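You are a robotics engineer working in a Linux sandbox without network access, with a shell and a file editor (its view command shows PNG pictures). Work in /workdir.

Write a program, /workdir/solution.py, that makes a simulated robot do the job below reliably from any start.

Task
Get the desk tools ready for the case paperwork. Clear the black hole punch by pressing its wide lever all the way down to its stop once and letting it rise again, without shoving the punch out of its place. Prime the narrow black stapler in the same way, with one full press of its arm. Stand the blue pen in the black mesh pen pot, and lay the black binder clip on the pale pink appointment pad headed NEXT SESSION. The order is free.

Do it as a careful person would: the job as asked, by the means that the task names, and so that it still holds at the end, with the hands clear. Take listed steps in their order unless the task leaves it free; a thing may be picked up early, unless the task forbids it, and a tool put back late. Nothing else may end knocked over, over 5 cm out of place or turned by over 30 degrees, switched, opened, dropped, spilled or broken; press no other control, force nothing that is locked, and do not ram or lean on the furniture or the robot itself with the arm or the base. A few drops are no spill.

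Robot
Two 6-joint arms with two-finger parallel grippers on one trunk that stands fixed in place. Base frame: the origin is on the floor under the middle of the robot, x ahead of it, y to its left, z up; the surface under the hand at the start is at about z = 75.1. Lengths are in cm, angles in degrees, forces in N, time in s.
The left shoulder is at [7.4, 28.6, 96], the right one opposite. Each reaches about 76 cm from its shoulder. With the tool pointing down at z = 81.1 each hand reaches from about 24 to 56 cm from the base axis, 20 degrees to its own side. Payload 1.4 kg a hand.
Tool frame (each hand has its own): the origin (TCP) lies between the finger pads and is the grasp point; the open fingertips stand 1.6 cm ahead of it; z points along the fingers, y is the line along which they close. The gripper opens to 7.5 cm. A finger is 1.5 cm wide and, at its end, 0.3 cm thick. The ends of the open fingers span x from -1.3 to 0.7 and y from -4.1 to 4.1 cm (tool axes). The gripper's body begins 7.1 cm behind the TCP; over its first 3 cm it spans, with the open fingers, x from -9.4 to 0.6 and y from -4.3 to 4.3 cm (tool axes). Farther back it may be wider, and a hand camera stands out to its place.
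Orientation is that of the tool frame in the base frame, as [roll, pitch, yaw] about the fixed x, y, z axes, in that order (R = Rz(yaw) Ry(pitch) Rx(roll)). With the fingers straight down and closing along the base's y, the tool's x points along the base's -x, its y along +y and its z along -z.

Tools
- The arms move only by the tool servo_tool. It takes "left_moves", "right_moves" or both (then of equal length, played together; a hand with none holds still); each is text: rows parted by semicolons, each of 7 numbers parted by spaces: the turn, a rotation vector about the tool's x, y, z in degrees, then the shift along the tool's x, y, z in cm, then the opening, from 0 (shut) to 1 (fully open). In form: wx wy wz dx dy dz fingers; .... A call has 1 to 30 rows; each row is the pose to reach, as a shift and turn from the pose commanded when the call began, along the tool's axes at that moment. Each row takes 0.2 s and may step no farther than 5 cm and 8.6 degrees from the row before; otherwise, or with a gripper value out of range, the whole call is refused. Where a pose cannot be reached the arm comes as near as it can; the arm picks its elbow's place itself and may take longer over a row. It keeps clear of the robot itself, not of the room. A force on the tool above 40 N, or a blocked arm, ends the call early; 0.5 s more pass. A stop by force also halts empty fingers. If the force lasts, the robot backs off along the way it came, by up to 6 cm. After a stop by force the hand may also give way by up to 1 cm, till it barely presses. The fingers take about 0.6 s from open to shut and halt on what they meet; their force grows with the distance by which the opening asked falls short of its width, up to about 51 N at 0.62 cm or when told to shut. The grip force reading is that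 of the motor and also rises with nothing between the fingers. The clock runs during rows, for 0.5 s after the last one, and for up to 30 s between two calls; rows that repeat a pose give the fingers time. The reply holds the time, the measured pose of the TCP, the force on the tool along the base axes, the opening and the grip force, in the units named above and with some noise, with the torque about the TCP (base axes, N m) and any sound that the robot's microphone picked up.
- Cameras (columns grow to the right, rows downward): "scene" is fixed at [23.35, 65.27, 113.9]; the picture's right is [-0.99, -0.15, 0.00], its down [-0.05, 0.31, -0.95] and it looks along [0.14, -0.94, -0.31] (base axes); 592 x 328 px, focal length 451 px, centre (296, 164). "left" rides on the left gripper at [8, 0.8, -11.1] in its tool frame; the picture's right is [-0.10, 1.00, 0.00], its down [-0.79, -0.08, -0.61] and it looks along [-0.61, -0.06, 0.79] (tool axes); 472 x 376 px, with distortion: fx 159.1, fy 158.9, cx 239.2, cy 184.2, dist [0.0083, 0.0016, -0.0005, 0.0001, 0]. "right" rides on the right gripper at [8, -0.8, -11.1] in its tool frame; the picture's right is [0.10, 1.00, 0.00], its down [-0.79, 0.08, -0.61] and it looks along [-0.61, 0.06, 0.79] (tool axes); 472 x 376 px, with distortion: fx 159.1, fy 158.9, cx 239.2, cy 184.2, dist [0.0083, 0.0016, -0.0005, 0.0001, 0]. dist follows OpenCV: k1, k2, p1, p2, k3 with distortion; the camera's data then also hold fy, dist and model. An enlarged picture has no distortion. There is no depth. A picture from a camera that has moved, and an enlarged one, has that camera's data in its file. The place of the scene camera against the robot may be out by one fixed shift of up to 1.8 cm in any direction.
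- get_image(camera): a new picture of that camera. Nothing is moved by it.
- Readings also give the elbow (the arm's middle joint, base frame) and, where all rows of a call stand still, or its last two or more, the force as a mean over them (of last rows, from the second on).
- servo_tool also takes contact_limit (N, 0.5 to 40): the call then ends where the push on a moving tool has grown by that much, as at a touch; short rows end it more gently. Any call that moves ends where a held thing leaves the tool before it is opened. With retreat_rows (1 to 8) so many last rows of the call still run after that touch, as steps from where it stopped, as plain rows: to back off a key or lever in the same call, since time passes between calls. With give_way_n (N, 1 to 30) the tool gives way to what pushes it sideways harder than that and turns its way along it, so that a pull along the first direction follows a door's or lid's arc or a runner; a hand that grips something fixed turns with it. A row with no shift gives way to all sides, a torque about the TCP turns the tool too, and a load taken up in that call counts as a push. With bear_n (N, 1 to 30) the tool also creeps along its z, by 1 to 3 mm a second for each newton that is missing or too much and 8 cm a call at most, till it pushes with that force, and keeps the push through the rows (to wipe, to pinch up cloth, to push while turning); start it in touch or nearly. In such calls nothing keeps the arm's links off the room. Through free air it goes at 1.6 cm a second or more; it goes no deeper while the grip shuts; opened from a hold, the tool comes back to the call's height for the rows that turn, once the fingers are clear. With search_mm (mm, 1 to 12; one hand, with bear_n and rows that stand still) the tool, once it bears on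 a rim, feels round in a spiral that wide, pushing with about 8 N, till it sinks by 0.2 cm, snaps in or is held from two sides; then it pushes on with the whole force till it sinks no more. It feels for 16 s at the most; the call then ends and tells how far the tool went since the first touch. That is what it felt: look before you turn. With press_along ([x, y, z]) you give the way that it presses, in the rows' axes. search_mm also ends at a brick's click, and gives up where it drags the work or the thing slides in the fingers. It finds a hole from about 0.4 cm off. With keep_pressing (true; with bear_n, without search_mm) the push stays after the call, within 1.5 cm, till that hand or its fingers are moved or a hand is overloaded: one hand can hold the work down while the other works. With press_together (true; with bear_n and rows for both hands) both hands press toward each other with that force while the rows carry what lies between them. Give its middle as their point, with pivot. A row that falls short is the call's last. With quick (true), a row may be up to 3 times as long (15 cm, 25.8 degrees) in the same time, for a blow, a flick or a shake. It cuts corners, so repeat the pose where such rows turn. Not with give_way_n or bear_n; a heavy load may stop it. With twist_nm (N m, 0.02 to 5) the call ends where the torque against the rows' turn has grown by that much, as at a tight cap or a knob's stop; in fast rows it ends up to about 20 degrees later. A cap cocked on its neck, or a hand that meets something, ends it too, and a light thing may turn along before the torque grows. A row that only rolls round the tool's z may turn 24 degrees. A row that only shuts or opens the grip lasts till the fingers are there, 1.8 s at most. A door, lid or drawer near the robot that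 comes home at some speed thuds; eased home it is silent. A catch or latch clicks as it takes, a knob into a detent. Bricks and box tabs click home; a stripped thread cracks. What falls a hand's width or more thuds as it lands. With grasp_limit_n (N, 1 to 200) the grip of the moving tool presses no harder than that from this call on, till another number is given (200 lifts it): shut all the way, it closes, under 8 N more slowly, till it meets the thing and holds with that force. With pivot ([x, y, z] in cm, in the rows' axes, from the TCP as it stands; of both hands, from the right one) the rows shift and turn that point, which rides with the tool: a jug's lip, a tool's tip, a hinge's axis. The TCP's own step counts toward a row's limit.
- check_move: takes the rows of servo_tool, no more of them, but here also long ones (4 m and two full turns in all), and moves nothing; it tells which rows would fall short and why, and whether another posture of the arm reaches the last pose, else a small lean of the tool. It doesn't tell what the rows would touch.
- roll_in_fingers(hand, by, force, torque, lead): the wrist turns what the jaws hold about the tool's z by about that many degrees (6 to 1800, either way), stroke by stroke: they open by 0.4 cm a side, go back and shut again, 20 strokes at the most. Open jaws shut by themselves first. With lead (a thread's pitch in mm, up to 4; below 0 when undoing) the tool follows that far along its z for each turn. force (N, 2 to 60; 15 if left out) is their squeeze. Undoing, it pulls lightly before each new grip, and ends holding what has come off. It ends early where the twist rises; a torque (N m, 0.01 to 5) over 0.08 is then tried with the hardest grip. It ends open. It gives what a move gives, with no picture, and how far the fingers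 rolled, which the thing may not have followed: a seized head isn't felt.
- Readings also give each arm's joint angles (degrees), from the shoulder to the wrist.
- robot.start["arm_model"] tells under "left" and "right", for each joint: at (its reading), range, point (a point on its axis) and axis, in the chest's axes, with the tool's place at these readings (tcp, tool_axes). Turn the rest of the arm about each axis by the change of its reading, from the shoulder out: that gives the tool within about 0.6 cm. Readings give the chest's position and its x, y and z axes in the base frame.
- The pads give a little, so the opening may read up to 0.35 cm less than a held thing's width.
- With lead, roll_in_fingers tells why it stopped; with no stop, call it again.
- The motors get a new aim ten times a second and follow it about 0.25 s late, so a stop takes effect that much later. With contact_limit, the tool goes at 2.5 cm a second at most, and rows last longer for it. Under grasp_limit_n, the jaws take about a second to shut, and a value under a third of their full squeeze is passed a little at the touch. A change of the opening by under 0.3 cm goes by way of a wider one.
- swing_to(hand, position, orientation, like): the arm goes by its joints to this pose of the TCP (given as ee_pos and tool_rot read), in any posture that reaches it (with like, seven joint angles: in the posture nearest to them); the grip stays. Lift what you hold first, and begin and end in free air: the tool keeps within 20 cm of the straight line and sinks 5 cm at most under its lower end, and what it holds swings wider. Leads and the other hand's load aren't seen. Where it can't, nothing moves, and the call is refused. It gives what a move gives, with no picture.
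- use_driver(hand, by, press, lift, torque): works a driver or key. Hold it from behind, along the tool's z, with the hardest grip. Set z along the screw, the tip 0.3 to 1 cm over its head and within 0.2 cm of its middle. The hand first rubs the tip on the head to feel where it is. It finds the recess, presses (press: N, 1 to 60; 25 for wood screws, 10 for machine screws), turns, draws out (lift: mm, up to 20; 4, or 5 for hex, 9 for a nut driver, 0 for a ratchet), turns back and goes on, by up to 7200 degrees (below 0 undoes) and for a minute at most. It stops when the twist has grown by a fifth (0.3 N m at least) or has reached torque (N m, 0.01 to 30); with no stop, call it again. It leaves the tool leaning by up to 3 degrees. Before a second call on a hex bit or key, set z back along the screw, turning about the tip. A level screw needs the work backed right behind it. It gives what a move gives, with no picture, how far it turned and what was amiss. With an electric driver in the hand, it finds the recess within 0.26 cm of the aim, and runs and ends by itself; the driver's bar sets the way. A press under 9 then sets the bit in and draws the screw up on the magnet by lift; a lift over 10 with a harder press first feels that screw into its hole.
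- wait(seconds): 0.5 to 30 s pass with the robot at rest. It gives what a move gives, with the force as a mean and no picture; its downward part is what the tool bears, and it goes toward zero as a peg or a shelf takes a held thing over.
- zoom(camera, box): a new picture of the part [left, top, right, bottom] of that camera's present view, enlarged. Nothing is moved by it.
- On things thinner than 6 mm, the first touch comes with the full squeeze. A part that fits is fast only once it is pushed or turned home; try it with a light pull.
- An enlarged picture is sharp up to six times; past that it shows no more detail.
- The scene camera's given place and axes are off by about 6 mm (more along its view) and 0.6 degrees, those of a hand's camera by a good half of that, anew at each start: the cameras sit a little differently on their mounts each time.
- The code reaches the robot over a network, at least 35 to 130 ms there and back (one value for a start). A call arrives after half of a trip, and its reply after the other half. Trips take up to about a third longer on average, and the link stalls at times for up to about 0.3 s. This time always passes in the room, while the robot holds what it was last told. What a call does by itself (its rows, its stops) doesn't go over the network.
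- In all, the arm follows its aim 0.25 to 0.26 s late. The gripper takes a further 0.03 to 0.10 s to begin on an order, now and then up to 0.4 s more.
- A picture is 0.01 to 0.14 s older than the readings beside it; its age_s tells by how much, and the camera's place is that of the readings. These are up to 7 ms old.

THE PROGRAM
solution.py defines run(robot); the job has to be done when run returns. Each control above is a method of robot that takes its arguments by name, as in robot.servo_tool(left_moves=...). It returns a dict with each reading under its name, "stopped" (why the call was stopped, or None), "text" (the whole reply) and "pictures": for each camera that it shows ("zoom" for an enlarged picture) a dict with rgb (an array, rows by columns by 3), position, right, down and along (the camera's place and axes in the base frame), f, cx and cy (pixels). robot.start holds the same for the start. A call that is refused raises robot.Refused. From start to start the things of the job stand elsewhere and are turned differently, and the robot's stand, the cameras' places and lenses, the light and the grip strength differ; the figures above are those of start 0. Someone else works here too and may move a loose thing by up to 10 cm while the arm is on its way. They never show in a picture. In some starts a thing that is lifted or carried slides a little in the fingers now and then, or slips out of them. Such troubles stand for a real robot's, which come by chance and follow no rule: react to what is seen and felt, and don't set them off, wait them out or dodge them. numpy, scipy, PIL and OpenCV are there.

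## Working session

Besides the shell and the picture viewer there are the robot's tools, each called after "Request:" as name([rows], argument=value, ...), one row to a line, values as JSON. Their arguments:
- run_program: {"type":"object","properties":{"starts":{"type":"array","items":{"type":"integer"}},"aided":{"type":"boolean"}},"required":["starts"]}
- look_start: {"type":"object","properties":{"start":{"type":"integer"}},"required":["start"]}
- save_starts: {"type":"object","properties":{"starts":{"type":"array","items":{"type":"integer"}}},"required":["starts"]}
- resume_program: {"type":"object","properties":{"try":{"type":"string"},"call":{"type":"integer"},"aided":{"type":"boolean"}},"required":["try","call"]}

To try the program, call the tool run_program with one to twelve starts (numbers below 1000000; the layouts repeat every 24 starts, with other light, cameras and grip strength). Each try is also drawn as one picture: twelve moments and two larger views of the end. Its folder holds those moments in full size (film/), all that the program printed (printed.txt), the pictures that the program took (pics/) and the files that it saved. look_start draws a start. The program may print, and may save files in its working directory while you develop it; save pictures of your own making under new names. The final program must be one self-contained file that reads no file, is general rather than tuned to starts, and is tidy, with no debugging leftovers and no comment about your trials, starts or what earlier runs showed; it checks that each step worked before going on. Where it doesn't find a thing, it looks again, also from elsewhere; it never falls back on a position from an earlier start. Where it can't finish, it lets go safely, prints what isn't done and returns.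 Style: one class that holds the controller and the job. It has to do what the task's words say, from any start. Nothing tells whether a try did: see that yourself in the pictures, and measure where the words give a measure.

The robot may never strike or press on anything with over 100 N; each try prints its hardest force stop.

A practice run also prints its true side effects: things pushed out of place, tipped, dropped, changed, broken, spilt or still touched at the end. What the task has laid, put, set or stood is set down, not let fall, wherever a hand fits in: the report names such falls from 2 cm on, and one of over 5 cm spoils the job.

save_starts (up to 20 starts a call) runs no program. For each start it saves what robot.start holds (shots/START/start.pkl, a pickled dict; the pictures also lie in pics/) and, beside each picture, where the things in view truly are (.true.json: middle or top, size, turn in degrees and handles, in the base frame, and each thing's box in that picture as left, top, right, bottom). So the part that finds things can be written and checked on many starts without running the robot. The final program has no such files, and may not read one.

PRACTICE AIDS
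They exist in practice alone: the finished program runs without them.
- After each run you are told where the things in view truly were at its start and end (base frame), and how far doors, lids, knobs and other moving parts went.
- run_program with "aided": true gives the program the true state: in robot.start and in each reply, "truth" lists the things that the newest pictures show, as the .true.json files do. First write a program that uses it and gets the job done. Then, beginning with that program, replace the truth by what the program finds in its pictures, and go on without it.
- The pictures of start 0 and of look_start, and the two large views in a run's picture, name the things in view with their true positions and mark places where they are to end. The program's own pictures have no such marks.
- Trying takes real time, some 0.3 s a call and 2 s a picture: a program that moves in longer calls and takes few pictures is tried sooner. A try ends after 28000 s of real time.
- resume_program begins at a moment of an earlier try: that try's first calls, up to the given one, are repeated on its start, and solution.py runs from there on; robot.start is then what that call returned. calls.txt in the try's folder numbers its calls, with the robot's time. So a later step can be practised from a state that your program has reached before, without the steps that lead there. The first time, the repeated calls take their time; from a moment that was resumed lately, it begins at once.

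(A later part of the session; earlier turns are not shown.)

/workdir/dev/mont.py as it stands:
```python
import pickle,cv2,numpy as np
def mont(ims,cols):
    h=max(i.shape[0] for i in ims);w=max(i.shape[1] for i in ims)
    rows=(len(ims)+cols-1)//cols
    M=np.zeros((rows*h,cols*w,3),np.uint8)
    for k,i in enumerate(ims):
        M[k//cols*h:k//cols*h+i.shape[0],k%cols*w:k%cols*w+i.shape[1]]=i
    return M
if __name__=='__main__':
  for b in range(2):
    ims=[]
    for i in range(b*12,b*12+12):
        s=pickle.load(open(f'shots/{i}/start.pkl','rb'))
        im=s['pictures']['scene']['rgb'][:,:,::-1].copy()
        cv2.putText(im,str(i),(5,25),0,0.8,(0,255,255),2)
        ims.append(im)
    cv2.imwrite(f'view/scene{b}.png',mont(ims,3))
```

View /workdir/view/scene0.png

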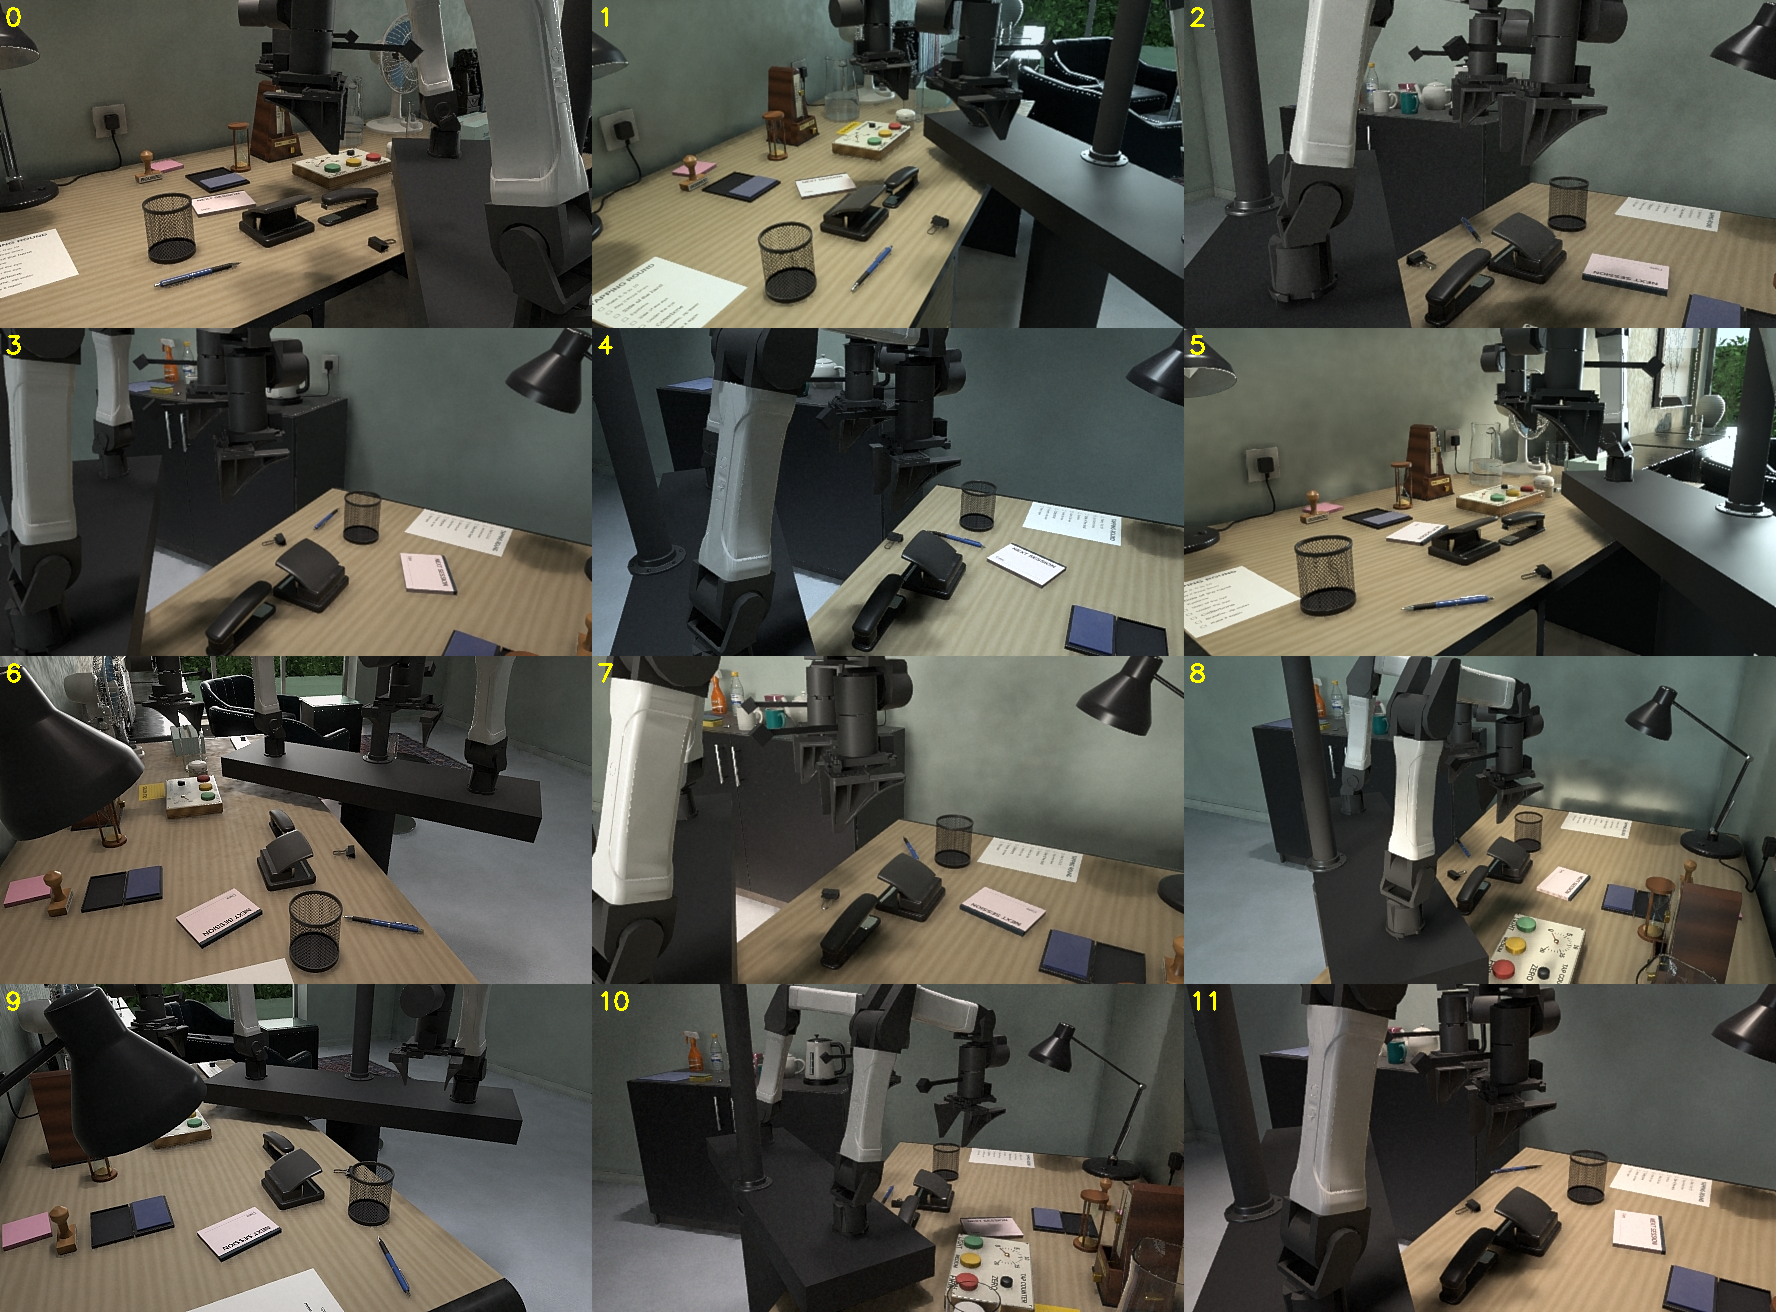

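View /workdir/view/scene1.png

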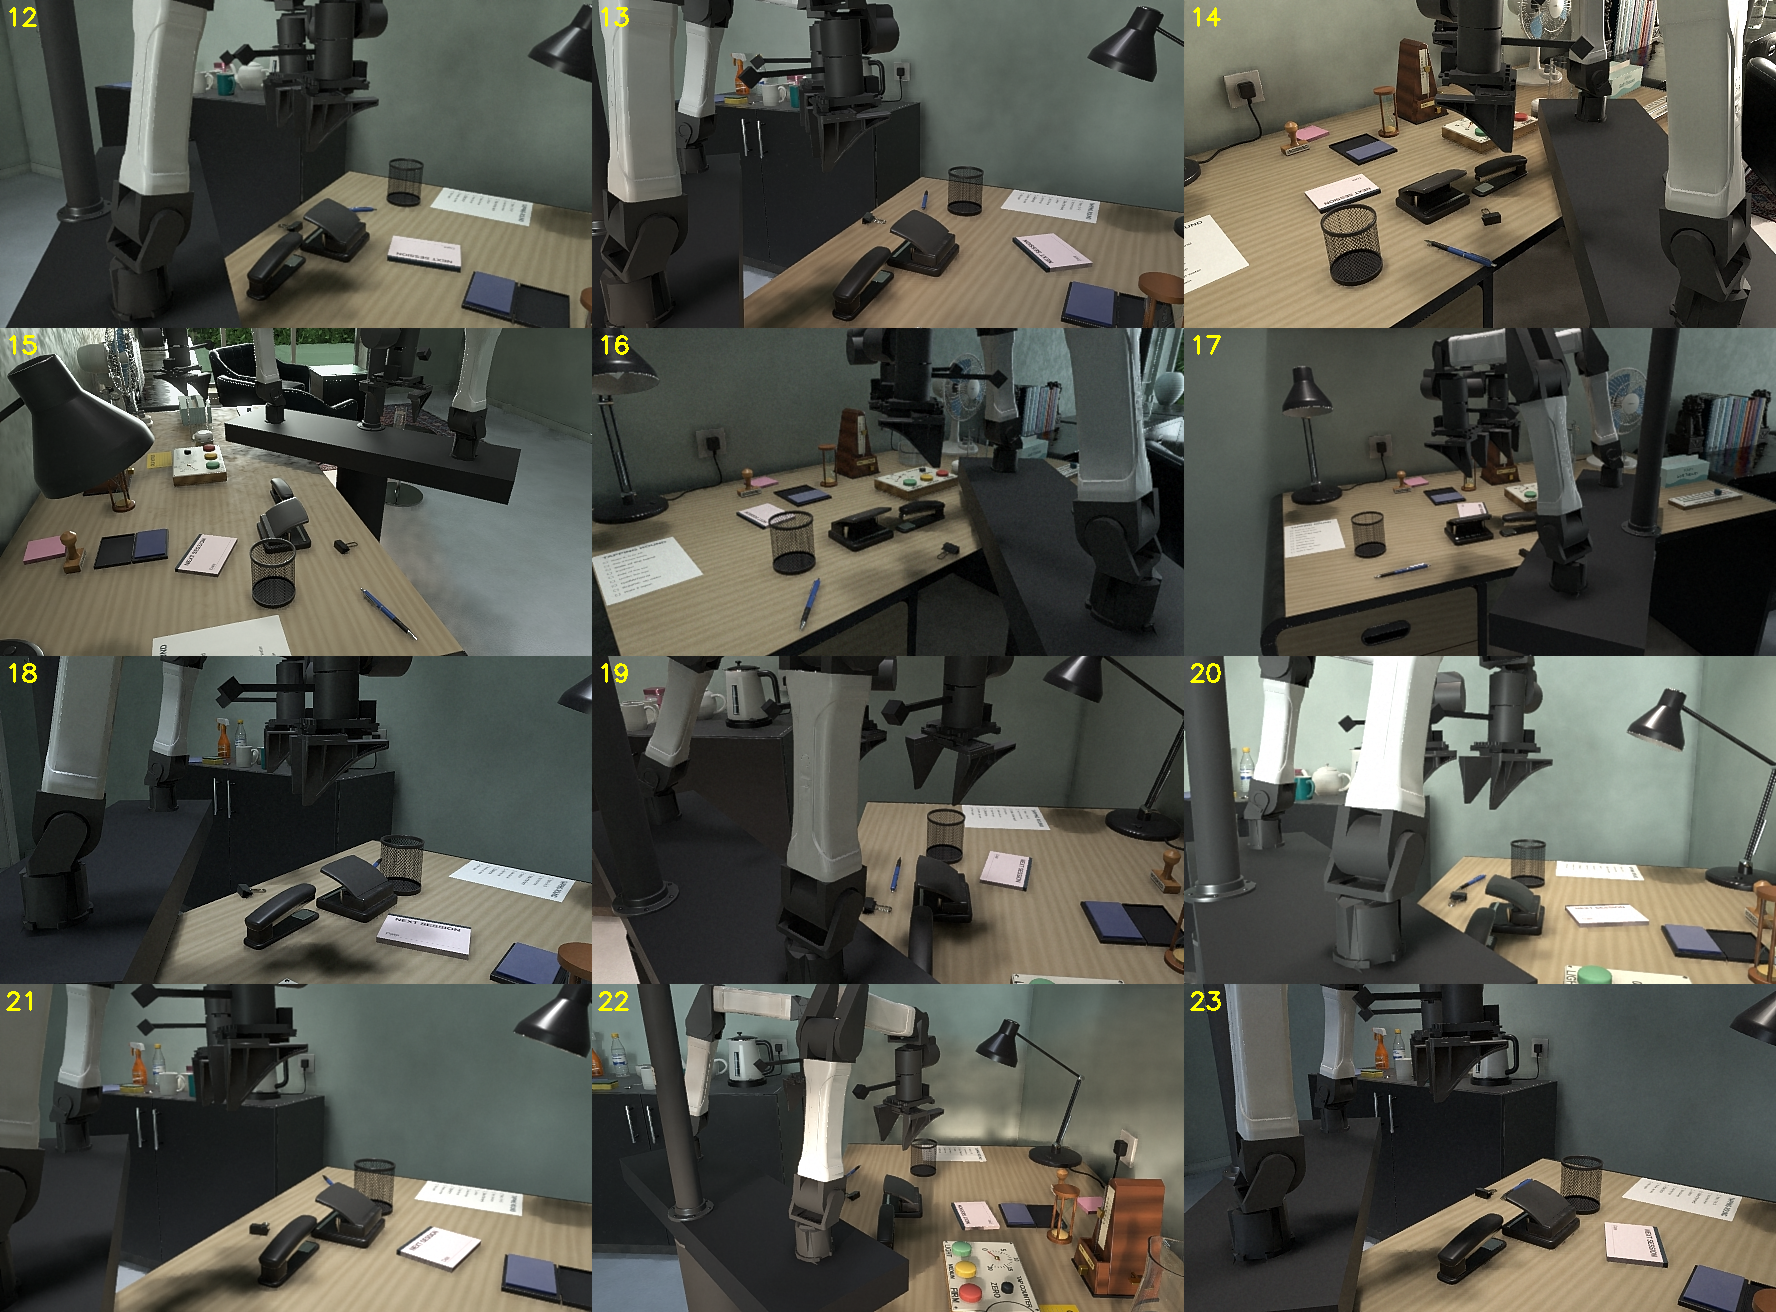

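```bash
cd /workdir && cat > dev/summ.py <<'E'
import json,pickle,sys
def truth(i):
    T={}
    for c in ['scene','left','right']:
        for t in json.load(open(f'shots/{i}/pics/000_{c}.true.json'))['things']:
            T.setdefault(t['name'],t)
    return T
if __name__=='__main__':
  for i in range(28):
    T=truth(i)
    s=pickle.load(open(f'shots/{i}/start.pkl','rb'))
    def g(n):
        t=T.get(n)
        if not t: return '   --------     '
        p=t.get('centre',t.get('top'))
        a=t.get('yaw',t.get('axis'))
        return '%5.1f %5.1f %s'%(p[0],p[1],('%4d'%a if not isinstance(a,list) else '%.2f'%a[0]))
    print('%2d'%i,' | '.join(g(n) for n in ['hole punch lever','stapler arm','pen','pen pot','binder clip','appointment pad','tap counter']),s['left_ee_pos'],s['right_ee_pos'],s['left_tool_rot'][2],s['right_tool_rot'][2], s['pictures']['left']['f'], s['chest position'])
E
python3 dev/summ.py
```

```text
 0  38.4 -10.3 -0.71 |  25.5 -19.8 -0.71 |  48.2   6.7 -143 |  55.6  -0.1  147 |  18.8  -7.5  132 |  53.5 -21.8 -147 |  28.3 -45.3 -135 [26.81, 5.49, 98.48] [35.21, -26.64, 98.46] 179.8 180.0 159.1 [0.0, 0.01, 96.01]
 1  45.2 -10.6 -0.71 |  32.3 -20.0 -0.71 |  47.7   4.3   42 |  61.3   3.9 -128 |  31.8  -3.5  -57 |  47.9 -29.9  180 |  28.3 -52.3 -135 [26.94, 4.58, 98.49] [31.38, -23.83, 98.45] 179.7 -180.0 159.1 [-0.0, 0.0, 96.0]
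 2  38.7 -10.0 -0.71 |  25.8 -19.5 -0.71 |  33.5   6.2  -88 |  54.2   4.7  -18 |  22.1  -6.4 -140 |  53.7 -18.6  141 |  28.3 -45.3 -135 [31.96, 10.29, 98.45] [32.38, -22.53, 98.46] -180.0 -180.0 159.1 [0.01, 0.0, 96.0]
 3  44.0 -11.8 -0.71 |  31.0 -21.3 -0.71 |  55.9  15.0   47 |  60.7   5.0 -172 |  40.8   6.2   95 |  67.8 -12.6 -109 |  31.8 -48.8 -135 [25.37, 9.77, 101.31] [29.63, -15.17, 98.45] 179.9 -179.8 159.1 [0.02, -0.01, 95.99]
 4  42.3  -5.9 -0.71 |  29.3 -15.4 -0.71 |  53.8   4.9  129 |  61.9   9.9  131 |  39.9   8.4  132 |  62.4  -9.3  -68 |  31.8 -48.8 -135 [30.39, 13.61, 98.5] [30.92, -12.98, 98.49] 179.9 -179.9 159.1 [-0.0, 0.01, 95.99]
 5  43.9 -11.9 -0.71 |  30.9 -21.4 -0.71 |  48.6   9.8    9 |  66.7   7.2  -49 |  33.2   0.6  -78 |  54.2 -24.8   63 |  31.8 -48.8 -135 [26.73, 5.25, 98.53] [23.95, -48.67, 98.22] 179.9 179.9 159.1 [-0.0, -0.0, 95.99]
 6  46.4  -2.3 -0.71 |  33.5 -11.8 -0.71 |  53.1  20.2  -77 |  64.8  12.3  -34 |  34.3   5.3 -156 |  65.3  -6.6  -20 |  28.3 -45.3 -135 [29.82, 14.76, 102.92] [27.37, -44.47, 98.33] 179.8 179.9 159.1 [-0.0, 0.01, 95.98]
 7  47.0  -1.7 -0.71 |  34.1 -11.2 -0.71 |  55.9  19.0   84 |  62.8  10.6  141 |  32.6   2.1  152 |  62.5 -11.0  120 |  28.3 -45.2 -135 [30.65, 12.91, 98.5] [31.55, -11.09, 98.47] 179.7 -179.9 159.1 [-0.01, -0.01, 96.01]
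 8  39.6  -2.1 -0.71 |  26.6 -11.5 -0.71 |  33.9  14.4   86 |  51.7   7.9 -132 |  27.2   0.1  -73 |  50.1 -14.4 -147 |  28.3 -38.2 -135 [29.58, 15.41, 98.45] [30.0, -14.44, 98.41] 179.9 -179.8 159.1 [-0.02, 0.01, 96.0]
 9  46.6  -2.1 -0.71 |  33.7 -11.6 -0.71 |  62.9  20.9 -150 |  49.9  14.3  -19 |  36.1   6.0 -178 |  64.1  -7.0  -32 |  28.3 -45.3 -135 [33.55, 20.97, 98.41] [27.62, -44.27, 98.26] -180.0 179.9 159.1 [-0.01, -0.01, 96.0]
10  38.8  -9.9 -0.71 |  25.9 -19.4 -0.71 |  30.3  -2.0 -135 |  53.2   2.1 -111 |  31.0  -7.0  -40 |  42.6 -29.6  -27 |  28.3 -45.3 -135 [26.6, 6.16, 100.73] [33.64, -24.84, 98.44] 179.7 -179.9 159.1 [0.01, 0.01, 96.0]
11  40.7  -4.4 -0.71 |  27.8 -13.8 -0.71 |  51.0  23.5    0 |  60.1   5.8 -161 |  33.2   7.6  104 |  62.2 -10.5 -125 |  28.3 -45.3 -135 [29.41, 15.43, 98.44] [31.07, -11.47, 98.42] 179.7 -179.8 159.1 [-0.0, -0.01, 95.98]
12  39.0  -2.7 -0.71 |  26.1 -12.1 -0.71 |  47.7  11.0  169 |  63.6  13.5  137 |  32.7   5.8   44 |  54.4 -11.6  146 |  28.3 -45.3 -135 [31.23, 11.28, 98.5] [30.15, -13.89, 100.42] 179.8 -179.7 159.1 [0.02, 0.01, 96.02]
13  47.5  -8.3 -0.71 |  34.6 -17.8 -0.71 |  60.0  19.2   64 |  66.4  10.3   59 |  44.3  10.3 -122 |  71.5 -15.0   84 |  35.4 -45.2 -135 [30.73, 12.68, 98.48] [29.28, -15.46, 98.38] 179.9 -179.8 159.1 [-0.0, 0.0, 96.0]
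14  39.3  -9.4 -0.71 |  26.3 -18.9 -0.71 |  33.9   5.7  -29 |  50.1   9.4  177 |  29.1  -5.6 -160 |  59.1 -14.0   39 |  28.3 -45.3 -135 [26.27, 7.79, 98.46] [29.12, -16.0, 101.23] 179.9 -179.9 159.1 [0.01, -0.0, 95.99]
15  49.7   1.0 -0.71 |  36.7  -8.5 -0.71 |  61.9  28.5   61 |  67.3   8.5  -73 |  46.6  14.5   58 |  64.5  -9.9 -160 |  31.8 -41.7 -135 [28.33, 17.46, 101.37] [27.78, -43.75, 98.07] 179.8 179.8 159.1 [0.01, 0.01, 95.99]
16  40.2  -8.5 -0.71 |  27.3 -18.0 -0.71 |  46.0  16.2   92 |  52.2   3.8  -71 |  22.6  -2.5  -40 |  66.2 -18.8  -39 |  28.3 -45.2 -135 [26.74, 5.79, 98.47] [29.44, -15.84, 98.44] 179.8 179.9 159.1 [-0.01, -0.01, 96.0]
17  39.5  -2.2 -0.71 |  26.6 -11.6 -0.71 |  46.7  21.6   47 |  60.2  15.1 -179 |  21.1   1.5  149 |  45.7 -18.8  120 |  28.3 -38.2 -135 [30.57, 13.2, 101.06] [31.08, -12.5, 98.47] 179.8 -179.9 159.1 [-0.0, 0.0, 96.0]
18  44.6  -4.1 -0.71 |  31.6 -13.6 -0.71 |  53.7  14.4   60 |  55.4   2.5  126 |  27.0   2.0  -72 |  52.8 -17.5  -28 |  28.3 -45.3 -135 [30.67, 12.8, 98.46] [33.65, -20.5, 98.44] 179.8 -180.0 159.1 [0.0, 0.0, 96.01]
19  38.4 -17.4 -0.71 |  25.5 -26.8 -0.71 |  39.5  -5.2   42 |  52.9  -5.7  111 |  29.0 -12.0 -136 |  57.8 -18.8 -151 |  28.3 -52.3 -135 [27.34, 0.45, 98.56] [31.9, -23.04, 100.92] 179.8 -180.0 159.1 [-0.01, -0.01, 96.0]
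20  39.3  -9.4 -0.71 |  26.3 -18.9 -0.71 |  46.0  13.5 -152 |  57.4   6.9  171 |  36.4   4.5  126 |  55.6 -17.6  -28 |  28.3 -45.3 -135 [26.16, 7.99, 98.45] [30.99, -12.15, 98.48] 179.8 -180.0 159.1 [0.01, 0.0, 96.0]
21  53.1  -2.6 -0.71 |  40.2 -12.1 -0.71 |  61.3  22.7   84 |  63.1   5.2 -131 |  39.4   1.9  -33 |  65.1 -14.3   32 |  35.4 -45.2 -135 [30.85, 12.49, 98.47] [30.59, -13.57, 101.19] -180.0 -179.8 159.1 [-0.0, 0.0, 95.98]
22  42.3 -13.5 -0.71 |  29.4 -22.9 -0.71 |  46.9  11.9   25 |  64.3  -1.7  -67 |  36.8   0.2   14 |  53.0 -30.0   52 |  31.8 -48.8 -135 [26.54, 6.68, 100.6] [32.94, -21.61, 98.4] 179.8 180.0 159.1 [-0.01, 0.01, 96.0]
23  45.8 -10.0 -0.71 |  32.9 -19.5 -0.71 |  46.9   9.3 -134 |  57.2  -1.9  -98 |  40.2   8.0  -50 |  60.1 -18.8 -113 |  28.3 -52.3 -135 [26.14, 8.38, 101.21] [27.92, -18.1, 102.71] 180.0 -179.9 159.1 [0.01, 0.0, 96.0]
24  38.4 -10.3 -0.71 |  25.5 -19.8 -0.71 |  48.2   6.7 -143 |  55.6  -0.1  147 |  18.8  -7.5  132 |  53.5 -21.8 -147 |  28.3 -45.3 -135 [26.95, 4.86, 98.53] [28.31, -17.59, 101.28] 179.8 -179.9 159.1 [-0.0, -0.02, 96.0]
25  45.2 -10.6 -0.71 |  32.3 -20.0 -0.71 |  47.7   4.2   42 |  61.3   3.9 -128 |  31.8  -3.5  -57 |  47.9 -29.9  180 |  28.3 -52.3 -135 [25.99, 8.27, 98.39] [34.44, -26.28, 98.5] 179.9 180.0 159.1 [0.01, -0.01, 95.99]
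26  38.7 -10.0 -0.71 |  25.8 -19.5 -0.71 |  33.5   6.2  -88 |  54.2   4.7  -18 |  22.1  -6.4 -140 |  53.7 -18.6  141 |  28.3 -45.3 -135 [31.81, 10.67, 98.47] [33.87, -20.24, 98.45] -180.0 -180.0 159.1 [-0.0, 0.0, 96.01]
27  44.0 -11.8 -0.71 |  31.0 -21.3 -0.71 |  55.9  15.0   47 |  60.7   5.0 -172 |  40.8   6.2   95 |  67.8 -12.6 -109 |  31.8 -48.8 -135 [25.59, 9.16, 102.63] [29.49, -15.49, 98.4] 179.9 -179.8 159.1 [0.01, -0.0, 96.01]
```

```bash
cd /workdir && python3 - <<'E'
import sys; sys.path.insert(0,'dev')
from mont import *
ims=[]
for i in [1,2,3,6,9,18]:
    s=pickle.load(open(f'shots/{i}/start.pkl','rb'))
    for c in ['left','right']:
        im=s['pictures'][c]['rgb'][:,:,::-1].copy()
        cv2.putText(im,str(i)+c,(5,25),0,0.8,(0,255,255),2)
        ims.append(im)
cv2.imwrite('view/hands.png',mont(ims,4))
E
```

```text
(no output)
```

View /workdir/view/hands.png

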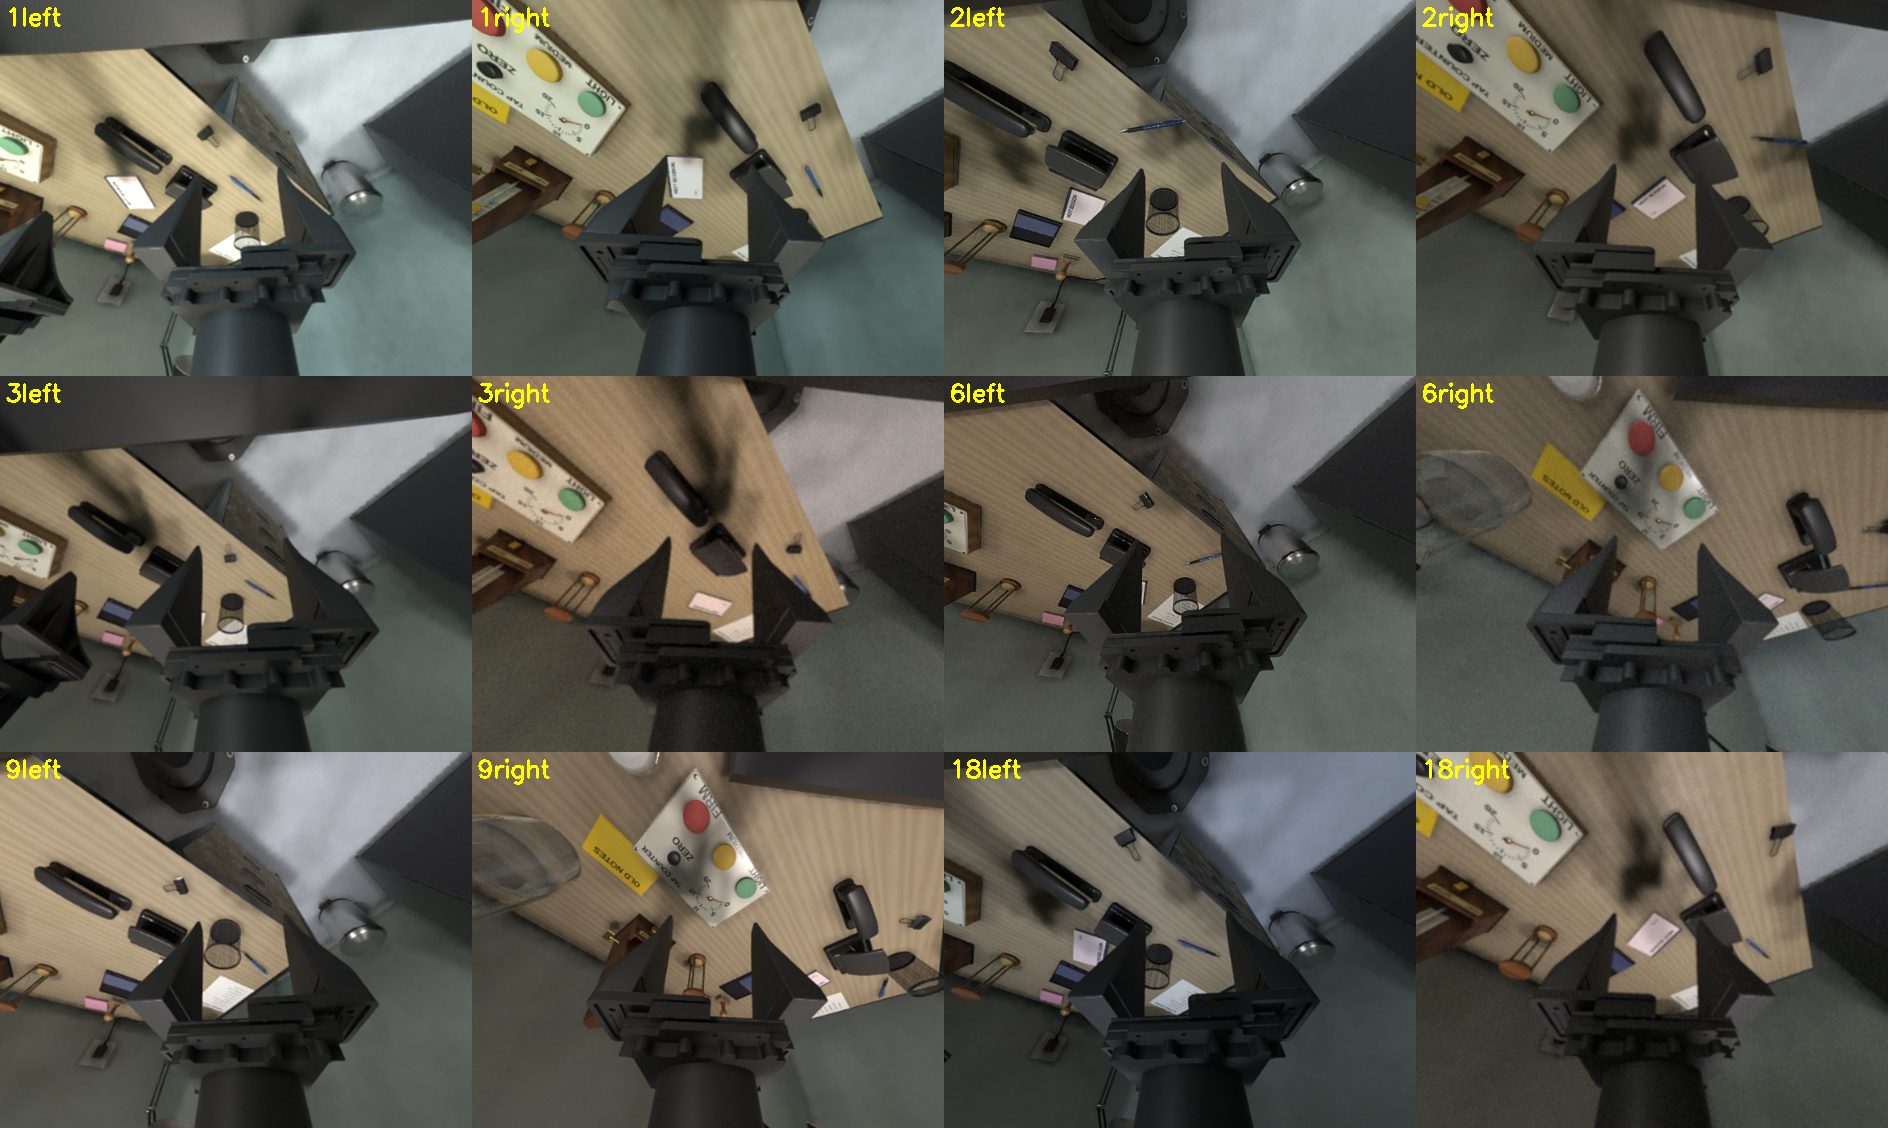

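```bash
cd /workdir && cat > solution.py <<'E'
import os, time, pickle, numpy as np
def run(robot):
    print(os.getcwd(), os.path.exists('/workdir/dev/summ.py'), [a for a in dir(robot) if not a.startswith('_')])
    out=[]
    def show(tag,r,t0):
        print('==',tag,'%.2fs'%(time.time()-t0),[k for k in r if k not in ('text',)],{c:{k:(v.shape if k=='rgb' else v) for k,v in p.items()} for c,p in r.get('pictures',{}).items()})
        print(r['text'])
        out.append((tag,r))
    t=time.time(); show('zoom scene',robot.zoom(camera='scene',box=[140,170,400,300]),t)
    t=time.time(); show('zoom right',robot.zoom(camera='right',box=[200,0,440,200]),t)
    t=time.time(); show('zoom punch',robot.zoom(camera='scene',box=[230,175,400,260]),t)
    t=time.time(); show('zoom pot',robot.zoom(camera='scene',box=[135,185,255,295]),t)
    t=time.time(); show('servo',robot.servo_tool(right_moves='0 0 0 0 0 -3 1; 0 0 0 0 0 -6 1'),t)
    t=time.time(); show('check',robot.check_move(right_moves='0 0 0 -30 0 0 1'),t)
    t=time.time(); show('swing',robot.swing_to(hand='right',position=[45,-15,100],orientation=[180,35,180]),t)
    t=time.time(); show('wait',robot.wait(seconds=1),t)
    t=time.time(); show('img',robot.get_image(camera='right'),t)
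    t=time.time(); show('img',robot.get_image(camera='scene'),t)
    pickle.dump(out,open('probe.pkl','wb'))
E
```

```text
(no output)
```

Request:
run_program(starts=[0], aided=true)

```text
start 0: the program ran to its end; ended at 4 s after 10 calls; force stops 0; side effects: none; picture: runs/003_start0/film.png
truly, at the start (base frame, cm): hole punch lever middle [38.4, -10.3, 80.9], turned to -0.0 degrees (shut 0.0, open 16.0); stapler arm middle [25.5, -19.8, 79.2], turned to -0.0 degrees (shut 0.0, open 9.0); pen middle [48.2, 6.7, 75.6], turned -143.0 degrees; pen pot top [55.6, -0.1, 75.5], turned 147.0 degrees; binder clip middle [18.8, -7.5, 75.9], turned 132.0 degrees; appointment pad middle [53.5, -21.8, 75.5], turned -147.0 degrees; green tapping pad middle [30.4, -37.5, 79.4], slid to -0.0 (shut 0.0, open 0.6); stapler middle [25.6, -19.7, 76.7], turned -135.0 degrees; counter pointer middle [33.5, -43.9, 78.9], turned to 0.0 degrees (shut 0.0, open 243.0); yellow tapping pad middle [25.5, -42.4, 79.4], slid to -0.0 (shut 0.0, open 0.6); hole punch middle [39.2, -11.0, 77.0], turned -135.0 degrees; tap counter middle [28.3, -45.3, 76.9], turned -135.0 degrees; red tapping pad middle [20.5, -47.4, 79.4], slid to -0.0 (shut 0.0, open 0.6); zero button middle [26.5, -51.0, 79.3], slid to -0.0 (shut 0.0, open 0.6); ink pad middle [57.0, -34.0, 75.7], turned -135.0 degrees; hourglass middle [55.9, -46.0, 81.3], turned -135.0 degrees
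truly, at the end (base frame, cm): hole punch lever middle [38.4, -10.3, 80.9], turned to -0.0 degrees (shut 0.0, open 16.0); stapler arm middle [25.5, -19.8, 79.2], turned to -0.0 degrees (shut 0.0, open 9.0); pen middle [48.2, 6.7, 75.6], turned -143.0 degrees; pen pot top [55.6, -0.1, 75.5], turned 147.0 degrees; binder clip middle [18.8, -7.5, 75.9], turned 132.0 degrees; appointment pad middle [53.5, -21.8, 75.5], turned -147.0 degrees; hole punch middle [39.2, -11.0, 77.0], turned -135.0 degrees; pen pot middle [55.6, -0.1, 80.0], turned 147.0 degrees; stapler middle [25.6, -19.7, 76.7], turned -135.0 degrees; ink pad middle [57.0, -34.0, 75.7], turned -135.0 degrees; green tapping pad middle [30.4, -37.5, 79.4], slid to -0.0 (shut 0.0, open 0.6); counter pointer middle [33.5, -43.9, 78.9], turned to 0.0 degrees (shut 0.0, open 243.0); hourglass middle [55.9, -46.0, 81.3], turned -135.0 degrees; ink pad lid middle [62.1, -39.2, 75.3], turned to 180.0 degrees (shut 0.0, open 180.0); yellow tapping pad middle [25.5, -42.4, 79.4], slid to -0.0 (shut 0.0, open 0.6); tap counter middle [28.3, -45.3, 76.9], turned -135.0 degrees
truly, parts that move: hole punch lever turns from 0 (shut) to 16 (open) degrees: -0 at the start, -0 to -0 on the way, -0 at the end; stapler arm turns from 0 (shut) to 9 (open) degrees: -0 at the start, -0 to -0 on the way, -0 at the end; green tapping pad slides from 0 (shut) to 6 (open) mm: -0 at the start, -0 to -0 on the way, -0 at the end; counter pointer turns from 0 (shut) to 243 (open) degrees: 0 at the start, 0 to 0 on the way, 0 at the end; yellow tapping pad slides from 0 (shut) to 6 (open) mm: -0 at the start, -0 to -0 on the way, -0 at the end; red tapping pad slides from 0 (shut) to 6 (open) mm: -0 at the start, -0 to -0 on the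 way, -0 at the end; zero button slides from 0 (shut) to 6 (open) mm: -0 at the start, -0 to -0 on the way, -0 at the end; metronome weight slides from -30 (shut) to 28 (open) mm: -0 at the start, -0 to -0 on the way, -0 at the end

left_ft_force: [1.6, -1.8, 0.1]
left_ft_torque: [-0.02, 0.03, -0.01]
left_finger_gap: 7.5
left_grip_force: 0.1
left_joint angles: [44.3, 17.3, 0.0, 83.4, 79.0, 90.3, 44.1]
left_elbow: [13.1, 23.1, 121.2]
right_ee_pos: [45.15, -14.96, 99.76]
right_tool_rot: [179.9, 34.5, -180.0]
right_ft_force: [1.4, -0.3, 0.2]
right_ft_torque: [0.01, 0.02, 0.09]
right_finger_gap: 7.5
right_grip_force: 0.0
right_joint angles: [24.2, 11.9, 0.0, 91.0, 45.0, 103.3, 20.3]
right_elbow: [12.8, -26.91, 121.79]
chest position: [0.0, 0.01, 96.01]
chest axes: [[1.0, 0.0, 0.0], [0.0, 1.0, 0.0], [0.0, 0.0, 1.0]]
== wait 0.99s ['stopped', 'clock', 'left_ee_pos', 'left_tool_rot', 'left_ft_force', 'left_mean force', 'left_ft_torque', 'left_finger_gap', 'left_grip_force', 'left_joint angles', 'left_elbow', 'right_ee_pos', 'right_tool_rot', 'right_ft_force', 'right_mean force', 'right_ft_torque', 'right_finger_gap', 'right_grip_force', 'right_joint angles', 'right_elbow', 'chest position', 'chest axes', 'truth', 'pictures'] {}
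clock: 3.9
left_ee_pos: [26.83, 5.5, 98.48]
left_tool_rot: [-180.0, 0.4, 179.8]
left_ft_force: [0.7, 0.0, -0.4]
left_mean force: [0.1, -0.21, 0.05]
left_ft_torque: [-0.01, -0.01, -0.01]
left_finger_gap: 7.5
left_grip_force: 0.0
left_joint angles: [44.3, 17.3, 0.0, 83.4, 79.0, 90.3, 44.1]
left_elbow: [13.1, 23.1, 121.2]
right_ee_pos: [45.13, -14.93, 99.76]
right_tool_rot: [179.9, 34.5, -179.9]
right_ft_force: [3.3, 2.0, 1.5]
right_mean force: [3.15, 1.15, 1.09]
right_ft_torque: [-0.04, 0.01, 0.06]
right_finger_gap: 7.5
right_grip_force: 0.1
right_joint angles: [24.3, 11.9, 0.0, 91.0, 45.0, 103.3, 20.3]
right_elbow: [12.8, -26.91, 121.79]
chest position: [0.0, 0.01, 96.01]
chest axes: [[1.0, 0.0, 0.0], [0.0, 1.0, 0.0], [0.0, 0.0, 1.0]]
== img 0.53s ['stopped', 'taken', 'truth', 'pictures'] {'right': {'position': array([ 32.19, -15.81, 104.36]), 'right': array([-0.084 ,  0.995 , -0.0539]), 'down': array([0.3015, 0.0769, 0.9503]), 'along': array([ 0.9498,  0.0635, -0.3065]), 'f': 159.1, 'cx': 239.2, 'cy': 184.2, 'fy': 158.9, 'dist': array([ 0.0083,  0.0016, -0.0005,  0.0001,  0.    ]), 'model': 'radial', 'age_s': 0.075, 'rgb': (376, 472, 3)}}
taken
== img 0.43s ['stopped', 'taken', 'truth', 'pictures'] {'scene': {'position': array([ 23.35,  65.27, 113.9 ]), 'right': array([-0.9889, -0.1488,  0.    ]), 'down': array([-0.046 ,  0.306 , -0.9509]), 'along': array([ 0.1415, -0.9403, -0.3095]), 'f': 450.6, 'cx': 296.0, 'cy': 164.0, 'age_s': 0.077, 'rgb': (328, 592, 3)}}
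taken
```

```bash
cd /workdir && ls -R runs/003_start0 | head -50; grep -A1 '^==' runs/003_start0/printed.txt | cut -c1-900 | grep -v '^--' | sed "s/'left_ee_pos.*'chest axes'/.../" ; head -1 runs/003_start0/printed.txt; grep -A6 '== check' runs/003_start0/printed.txt; cat runs/003_start0/calls.txt | cut -c1-200
```

```text
runs/003_start0:
calls.txt
film
film.png
pics
printed.txt
probe.pkl
solution.py

runs/003_start0/film:
00_0s.png
01_0s.png
02_0s.png
03_4s.png
04_4s.png
05_4s.png
06_4s.png
07_4s.png
08_4s.png
09_4s.png
10_4s.png
11_4s.png

runs/003_start0/pics:
000_left.json
000_left.png
000_right.json
000_right.png
000_scene.json
000_scene.png
001_zoom.json
001_zoom.png
002_zoom.json
002_zoom.png
003_zoom.json
003_zoom.png
004_zoom.json
004_zoom.png
009_right.json
009_right.png
010_scene.json
010_scene.png
== zoom scene 0.69s ['stopped', '2.28 times; it has an f, cx and cy of its own', 'truth', 'pictures'] {'zoom': {'position': array([ 23.35,  65.27, 113.9 ]), 'right': array([-0.9889, -0.1488,  0.    ]), 'down': array([-0.046 ,  0.306 , -0.9509]), 'along': array([ 0.1415, -0.9403, -0.3095]), 'f': 1026.0, 'cx': 355.2, 'cy': 2.3, 'age_s': 0.079, 'rgb': (328, 592, 3)}}
2.28 times; it has an f, cx and cy of its own
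== zoom right 0.72s ['stopped', '1.91 times; it has an f, cx and cy of its own', 'truth', 'pictures'] {'zoom': {'position': array([ 27.11, -27.59, 109.54]), 'right': array([-0.0987,  0.9951,  0.0056]), 'down': array([0.7861, 0.0745, 0.6136]), 'along': array([ 0.6102,  0.065 , -0.7896]), 'f': 303.5, 'cx': 85.0, 'cy': 346.1, 'age_s': 0.084, 'rgb': (376, 472, 3)}}
1.91 times; it has an f, cx and cy of its own
== zoom punch 0.39s ['stopped', '3.48 times; it has an f, cx and cy of its own', 'truth', 'pictures'] {'zoom': {'position': array([ 23.35,  65.27, 113.9 ]), 'right': array([-0.9889, -0.1488,  0.    ]), 'down': array([-0.046 ,  0.306 , -0.9509]), 'along': array([ 0.1415, -0.9403, -0.3095]), 'f': 1569.1, 'cx': 229.8, 'cy': -22.3, 'age_s': 0.097, 'rgb': (328, 592, 3)}}
3.48 times; it has an f, cx and cy of its own
== zoom pot 0.37s ['stopped', '2.98 times; it has an f, cx and cy of its own', 'truth', 'pictures'] {'zoom': {'position': array([ 23.35,  65.27, 113.9 ]), 'right': array([-0.9889, -0.1488,  0.    ]), 'down': array([-0.046 ,  0.306 , -0.9509]), 'along': array([ 0.1415, -0.9403, -0.3095]), 'f': 1343.6, 'cx': 597.2, 'cy': -62.6, 'age_s': 0.1, 'rgb': (328, 592, 3)}}
2.98 times; it has an f, cx and cy of its own
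== servo 0.81s ['stopped', 'clock', ..., 'truth', 'pictures'] {}
clock: 1.2
== check 0.16s ['stopped', 'right hand would fall short', 'truth', 'pictures'] {}
right hand would fall short: row 1 (row 1: joint 4 at its end (1 is at the shoulder); short by 29.1 cm and 0.0 degrees; no clear posture reaches the last pose from here)
== swing 0.75s ['stopped', 'clock', ..., 'truth', 'pictures'] {}
clock: 2.3
== wait 0.99s ['stopped', 'clock', ..., 'truth', 'pictures'] {}
clock: 3.9
== img 0.53s ['stopped', 'taken', 'truth', 'pictures'] {'right': {'position': array([ 32.19, -15.81, 104.36]), 'right': array([-0.084 ,  0.995 , -0.0539]), 'down': array([0.3015, 0.0769, 0.9503]), 'along': array([ 0.9498,  0.0635, -0.3065]), 'f': 159.1, 'cx': 239.2, 'cy': 184.2, 'fy': 158.9, 'dist': array([ 0.0083,  0.0016, -0.0005,  0.0001,  0.    ]), 'model': 'radial', 'age_s': 0.075, 'rgb': (376, 472, 3)}}
taken
== img 0.43s ['stopped', 'taken', 'truth', 'pictures'] {'scene': {'position': array([ 23.35,  65.27, 113.9 ]), 'right': array([-0.9889, -0.1488,  0.    ]), 'down': array([-0.046 ,  0.306 , -0.9509]), 'along': array([ 0.1415, -0.9403, -0.3095]), 'f': 450.6, 'cx': 296.0, 'cy': 164.0, 'age_s': 0.077, 'rgb': (328, 592, 3)}}
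taken
/workdir/runs/003_start0 True ['Refused', 'start']
== check 0.16s ['stopped', 'right hand would fall short', 'truth', 'pictures'] {}
right hand would fall short: row 1 (row 1: joint 4 at its end (1 is at the shoulder); short by 29.1 cm and 0.0 degrees; no clear posture reaches the last pose from here)
== swing 0.75s ['stopped', 'clock', 'left_ee_pos', 'left_tool_rot', 'left_ft_force', 'left_ft_torque', 'left_finger_gap', 'left_grip_force', 'left_joint angles', 'left_elbow', 'right_ee_pos', 'right_tool_rot', 'right_ft_force', 'right_ft_torque', 'right_finger_gap', 'right_grip_force', 'right_joint angles', 'right_elbow', 'chest position', 'chest axes', 'truth', 'pictures'] {}
clock: 2.3
left_ee_pos: [26.84, 5.51, 98.48]
left_tool_rot: [-180.0, 0.4, 179.8]
left_ft_force: [1.6, -1.8, 0.1]
1 0.1 s zoom
2 0.1 s zoom
3 0.2 s zoom
4 0.3 s zoom
5 1.2 s servo_tool
6 1.3 s check_move
7 2.3 s swing_to
8 3.9 s wait
9 4.0 s get_image
10 4.0 s get_image
```

```bash
cd /workdir && python3 - <<'E'
import sys; sys.path.insert(0,'dev')
from mont import *
d='runs/003_start0/pics/'
ims=[cv2.imread(d+n+'.png') for n in ['001_zoom','002_zoom','003_zoom','004_zoom','009_right','010_scene']]
cv2.imwrite('view/a.png',mont(ims,2))
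E
```

```text
(no output)
```

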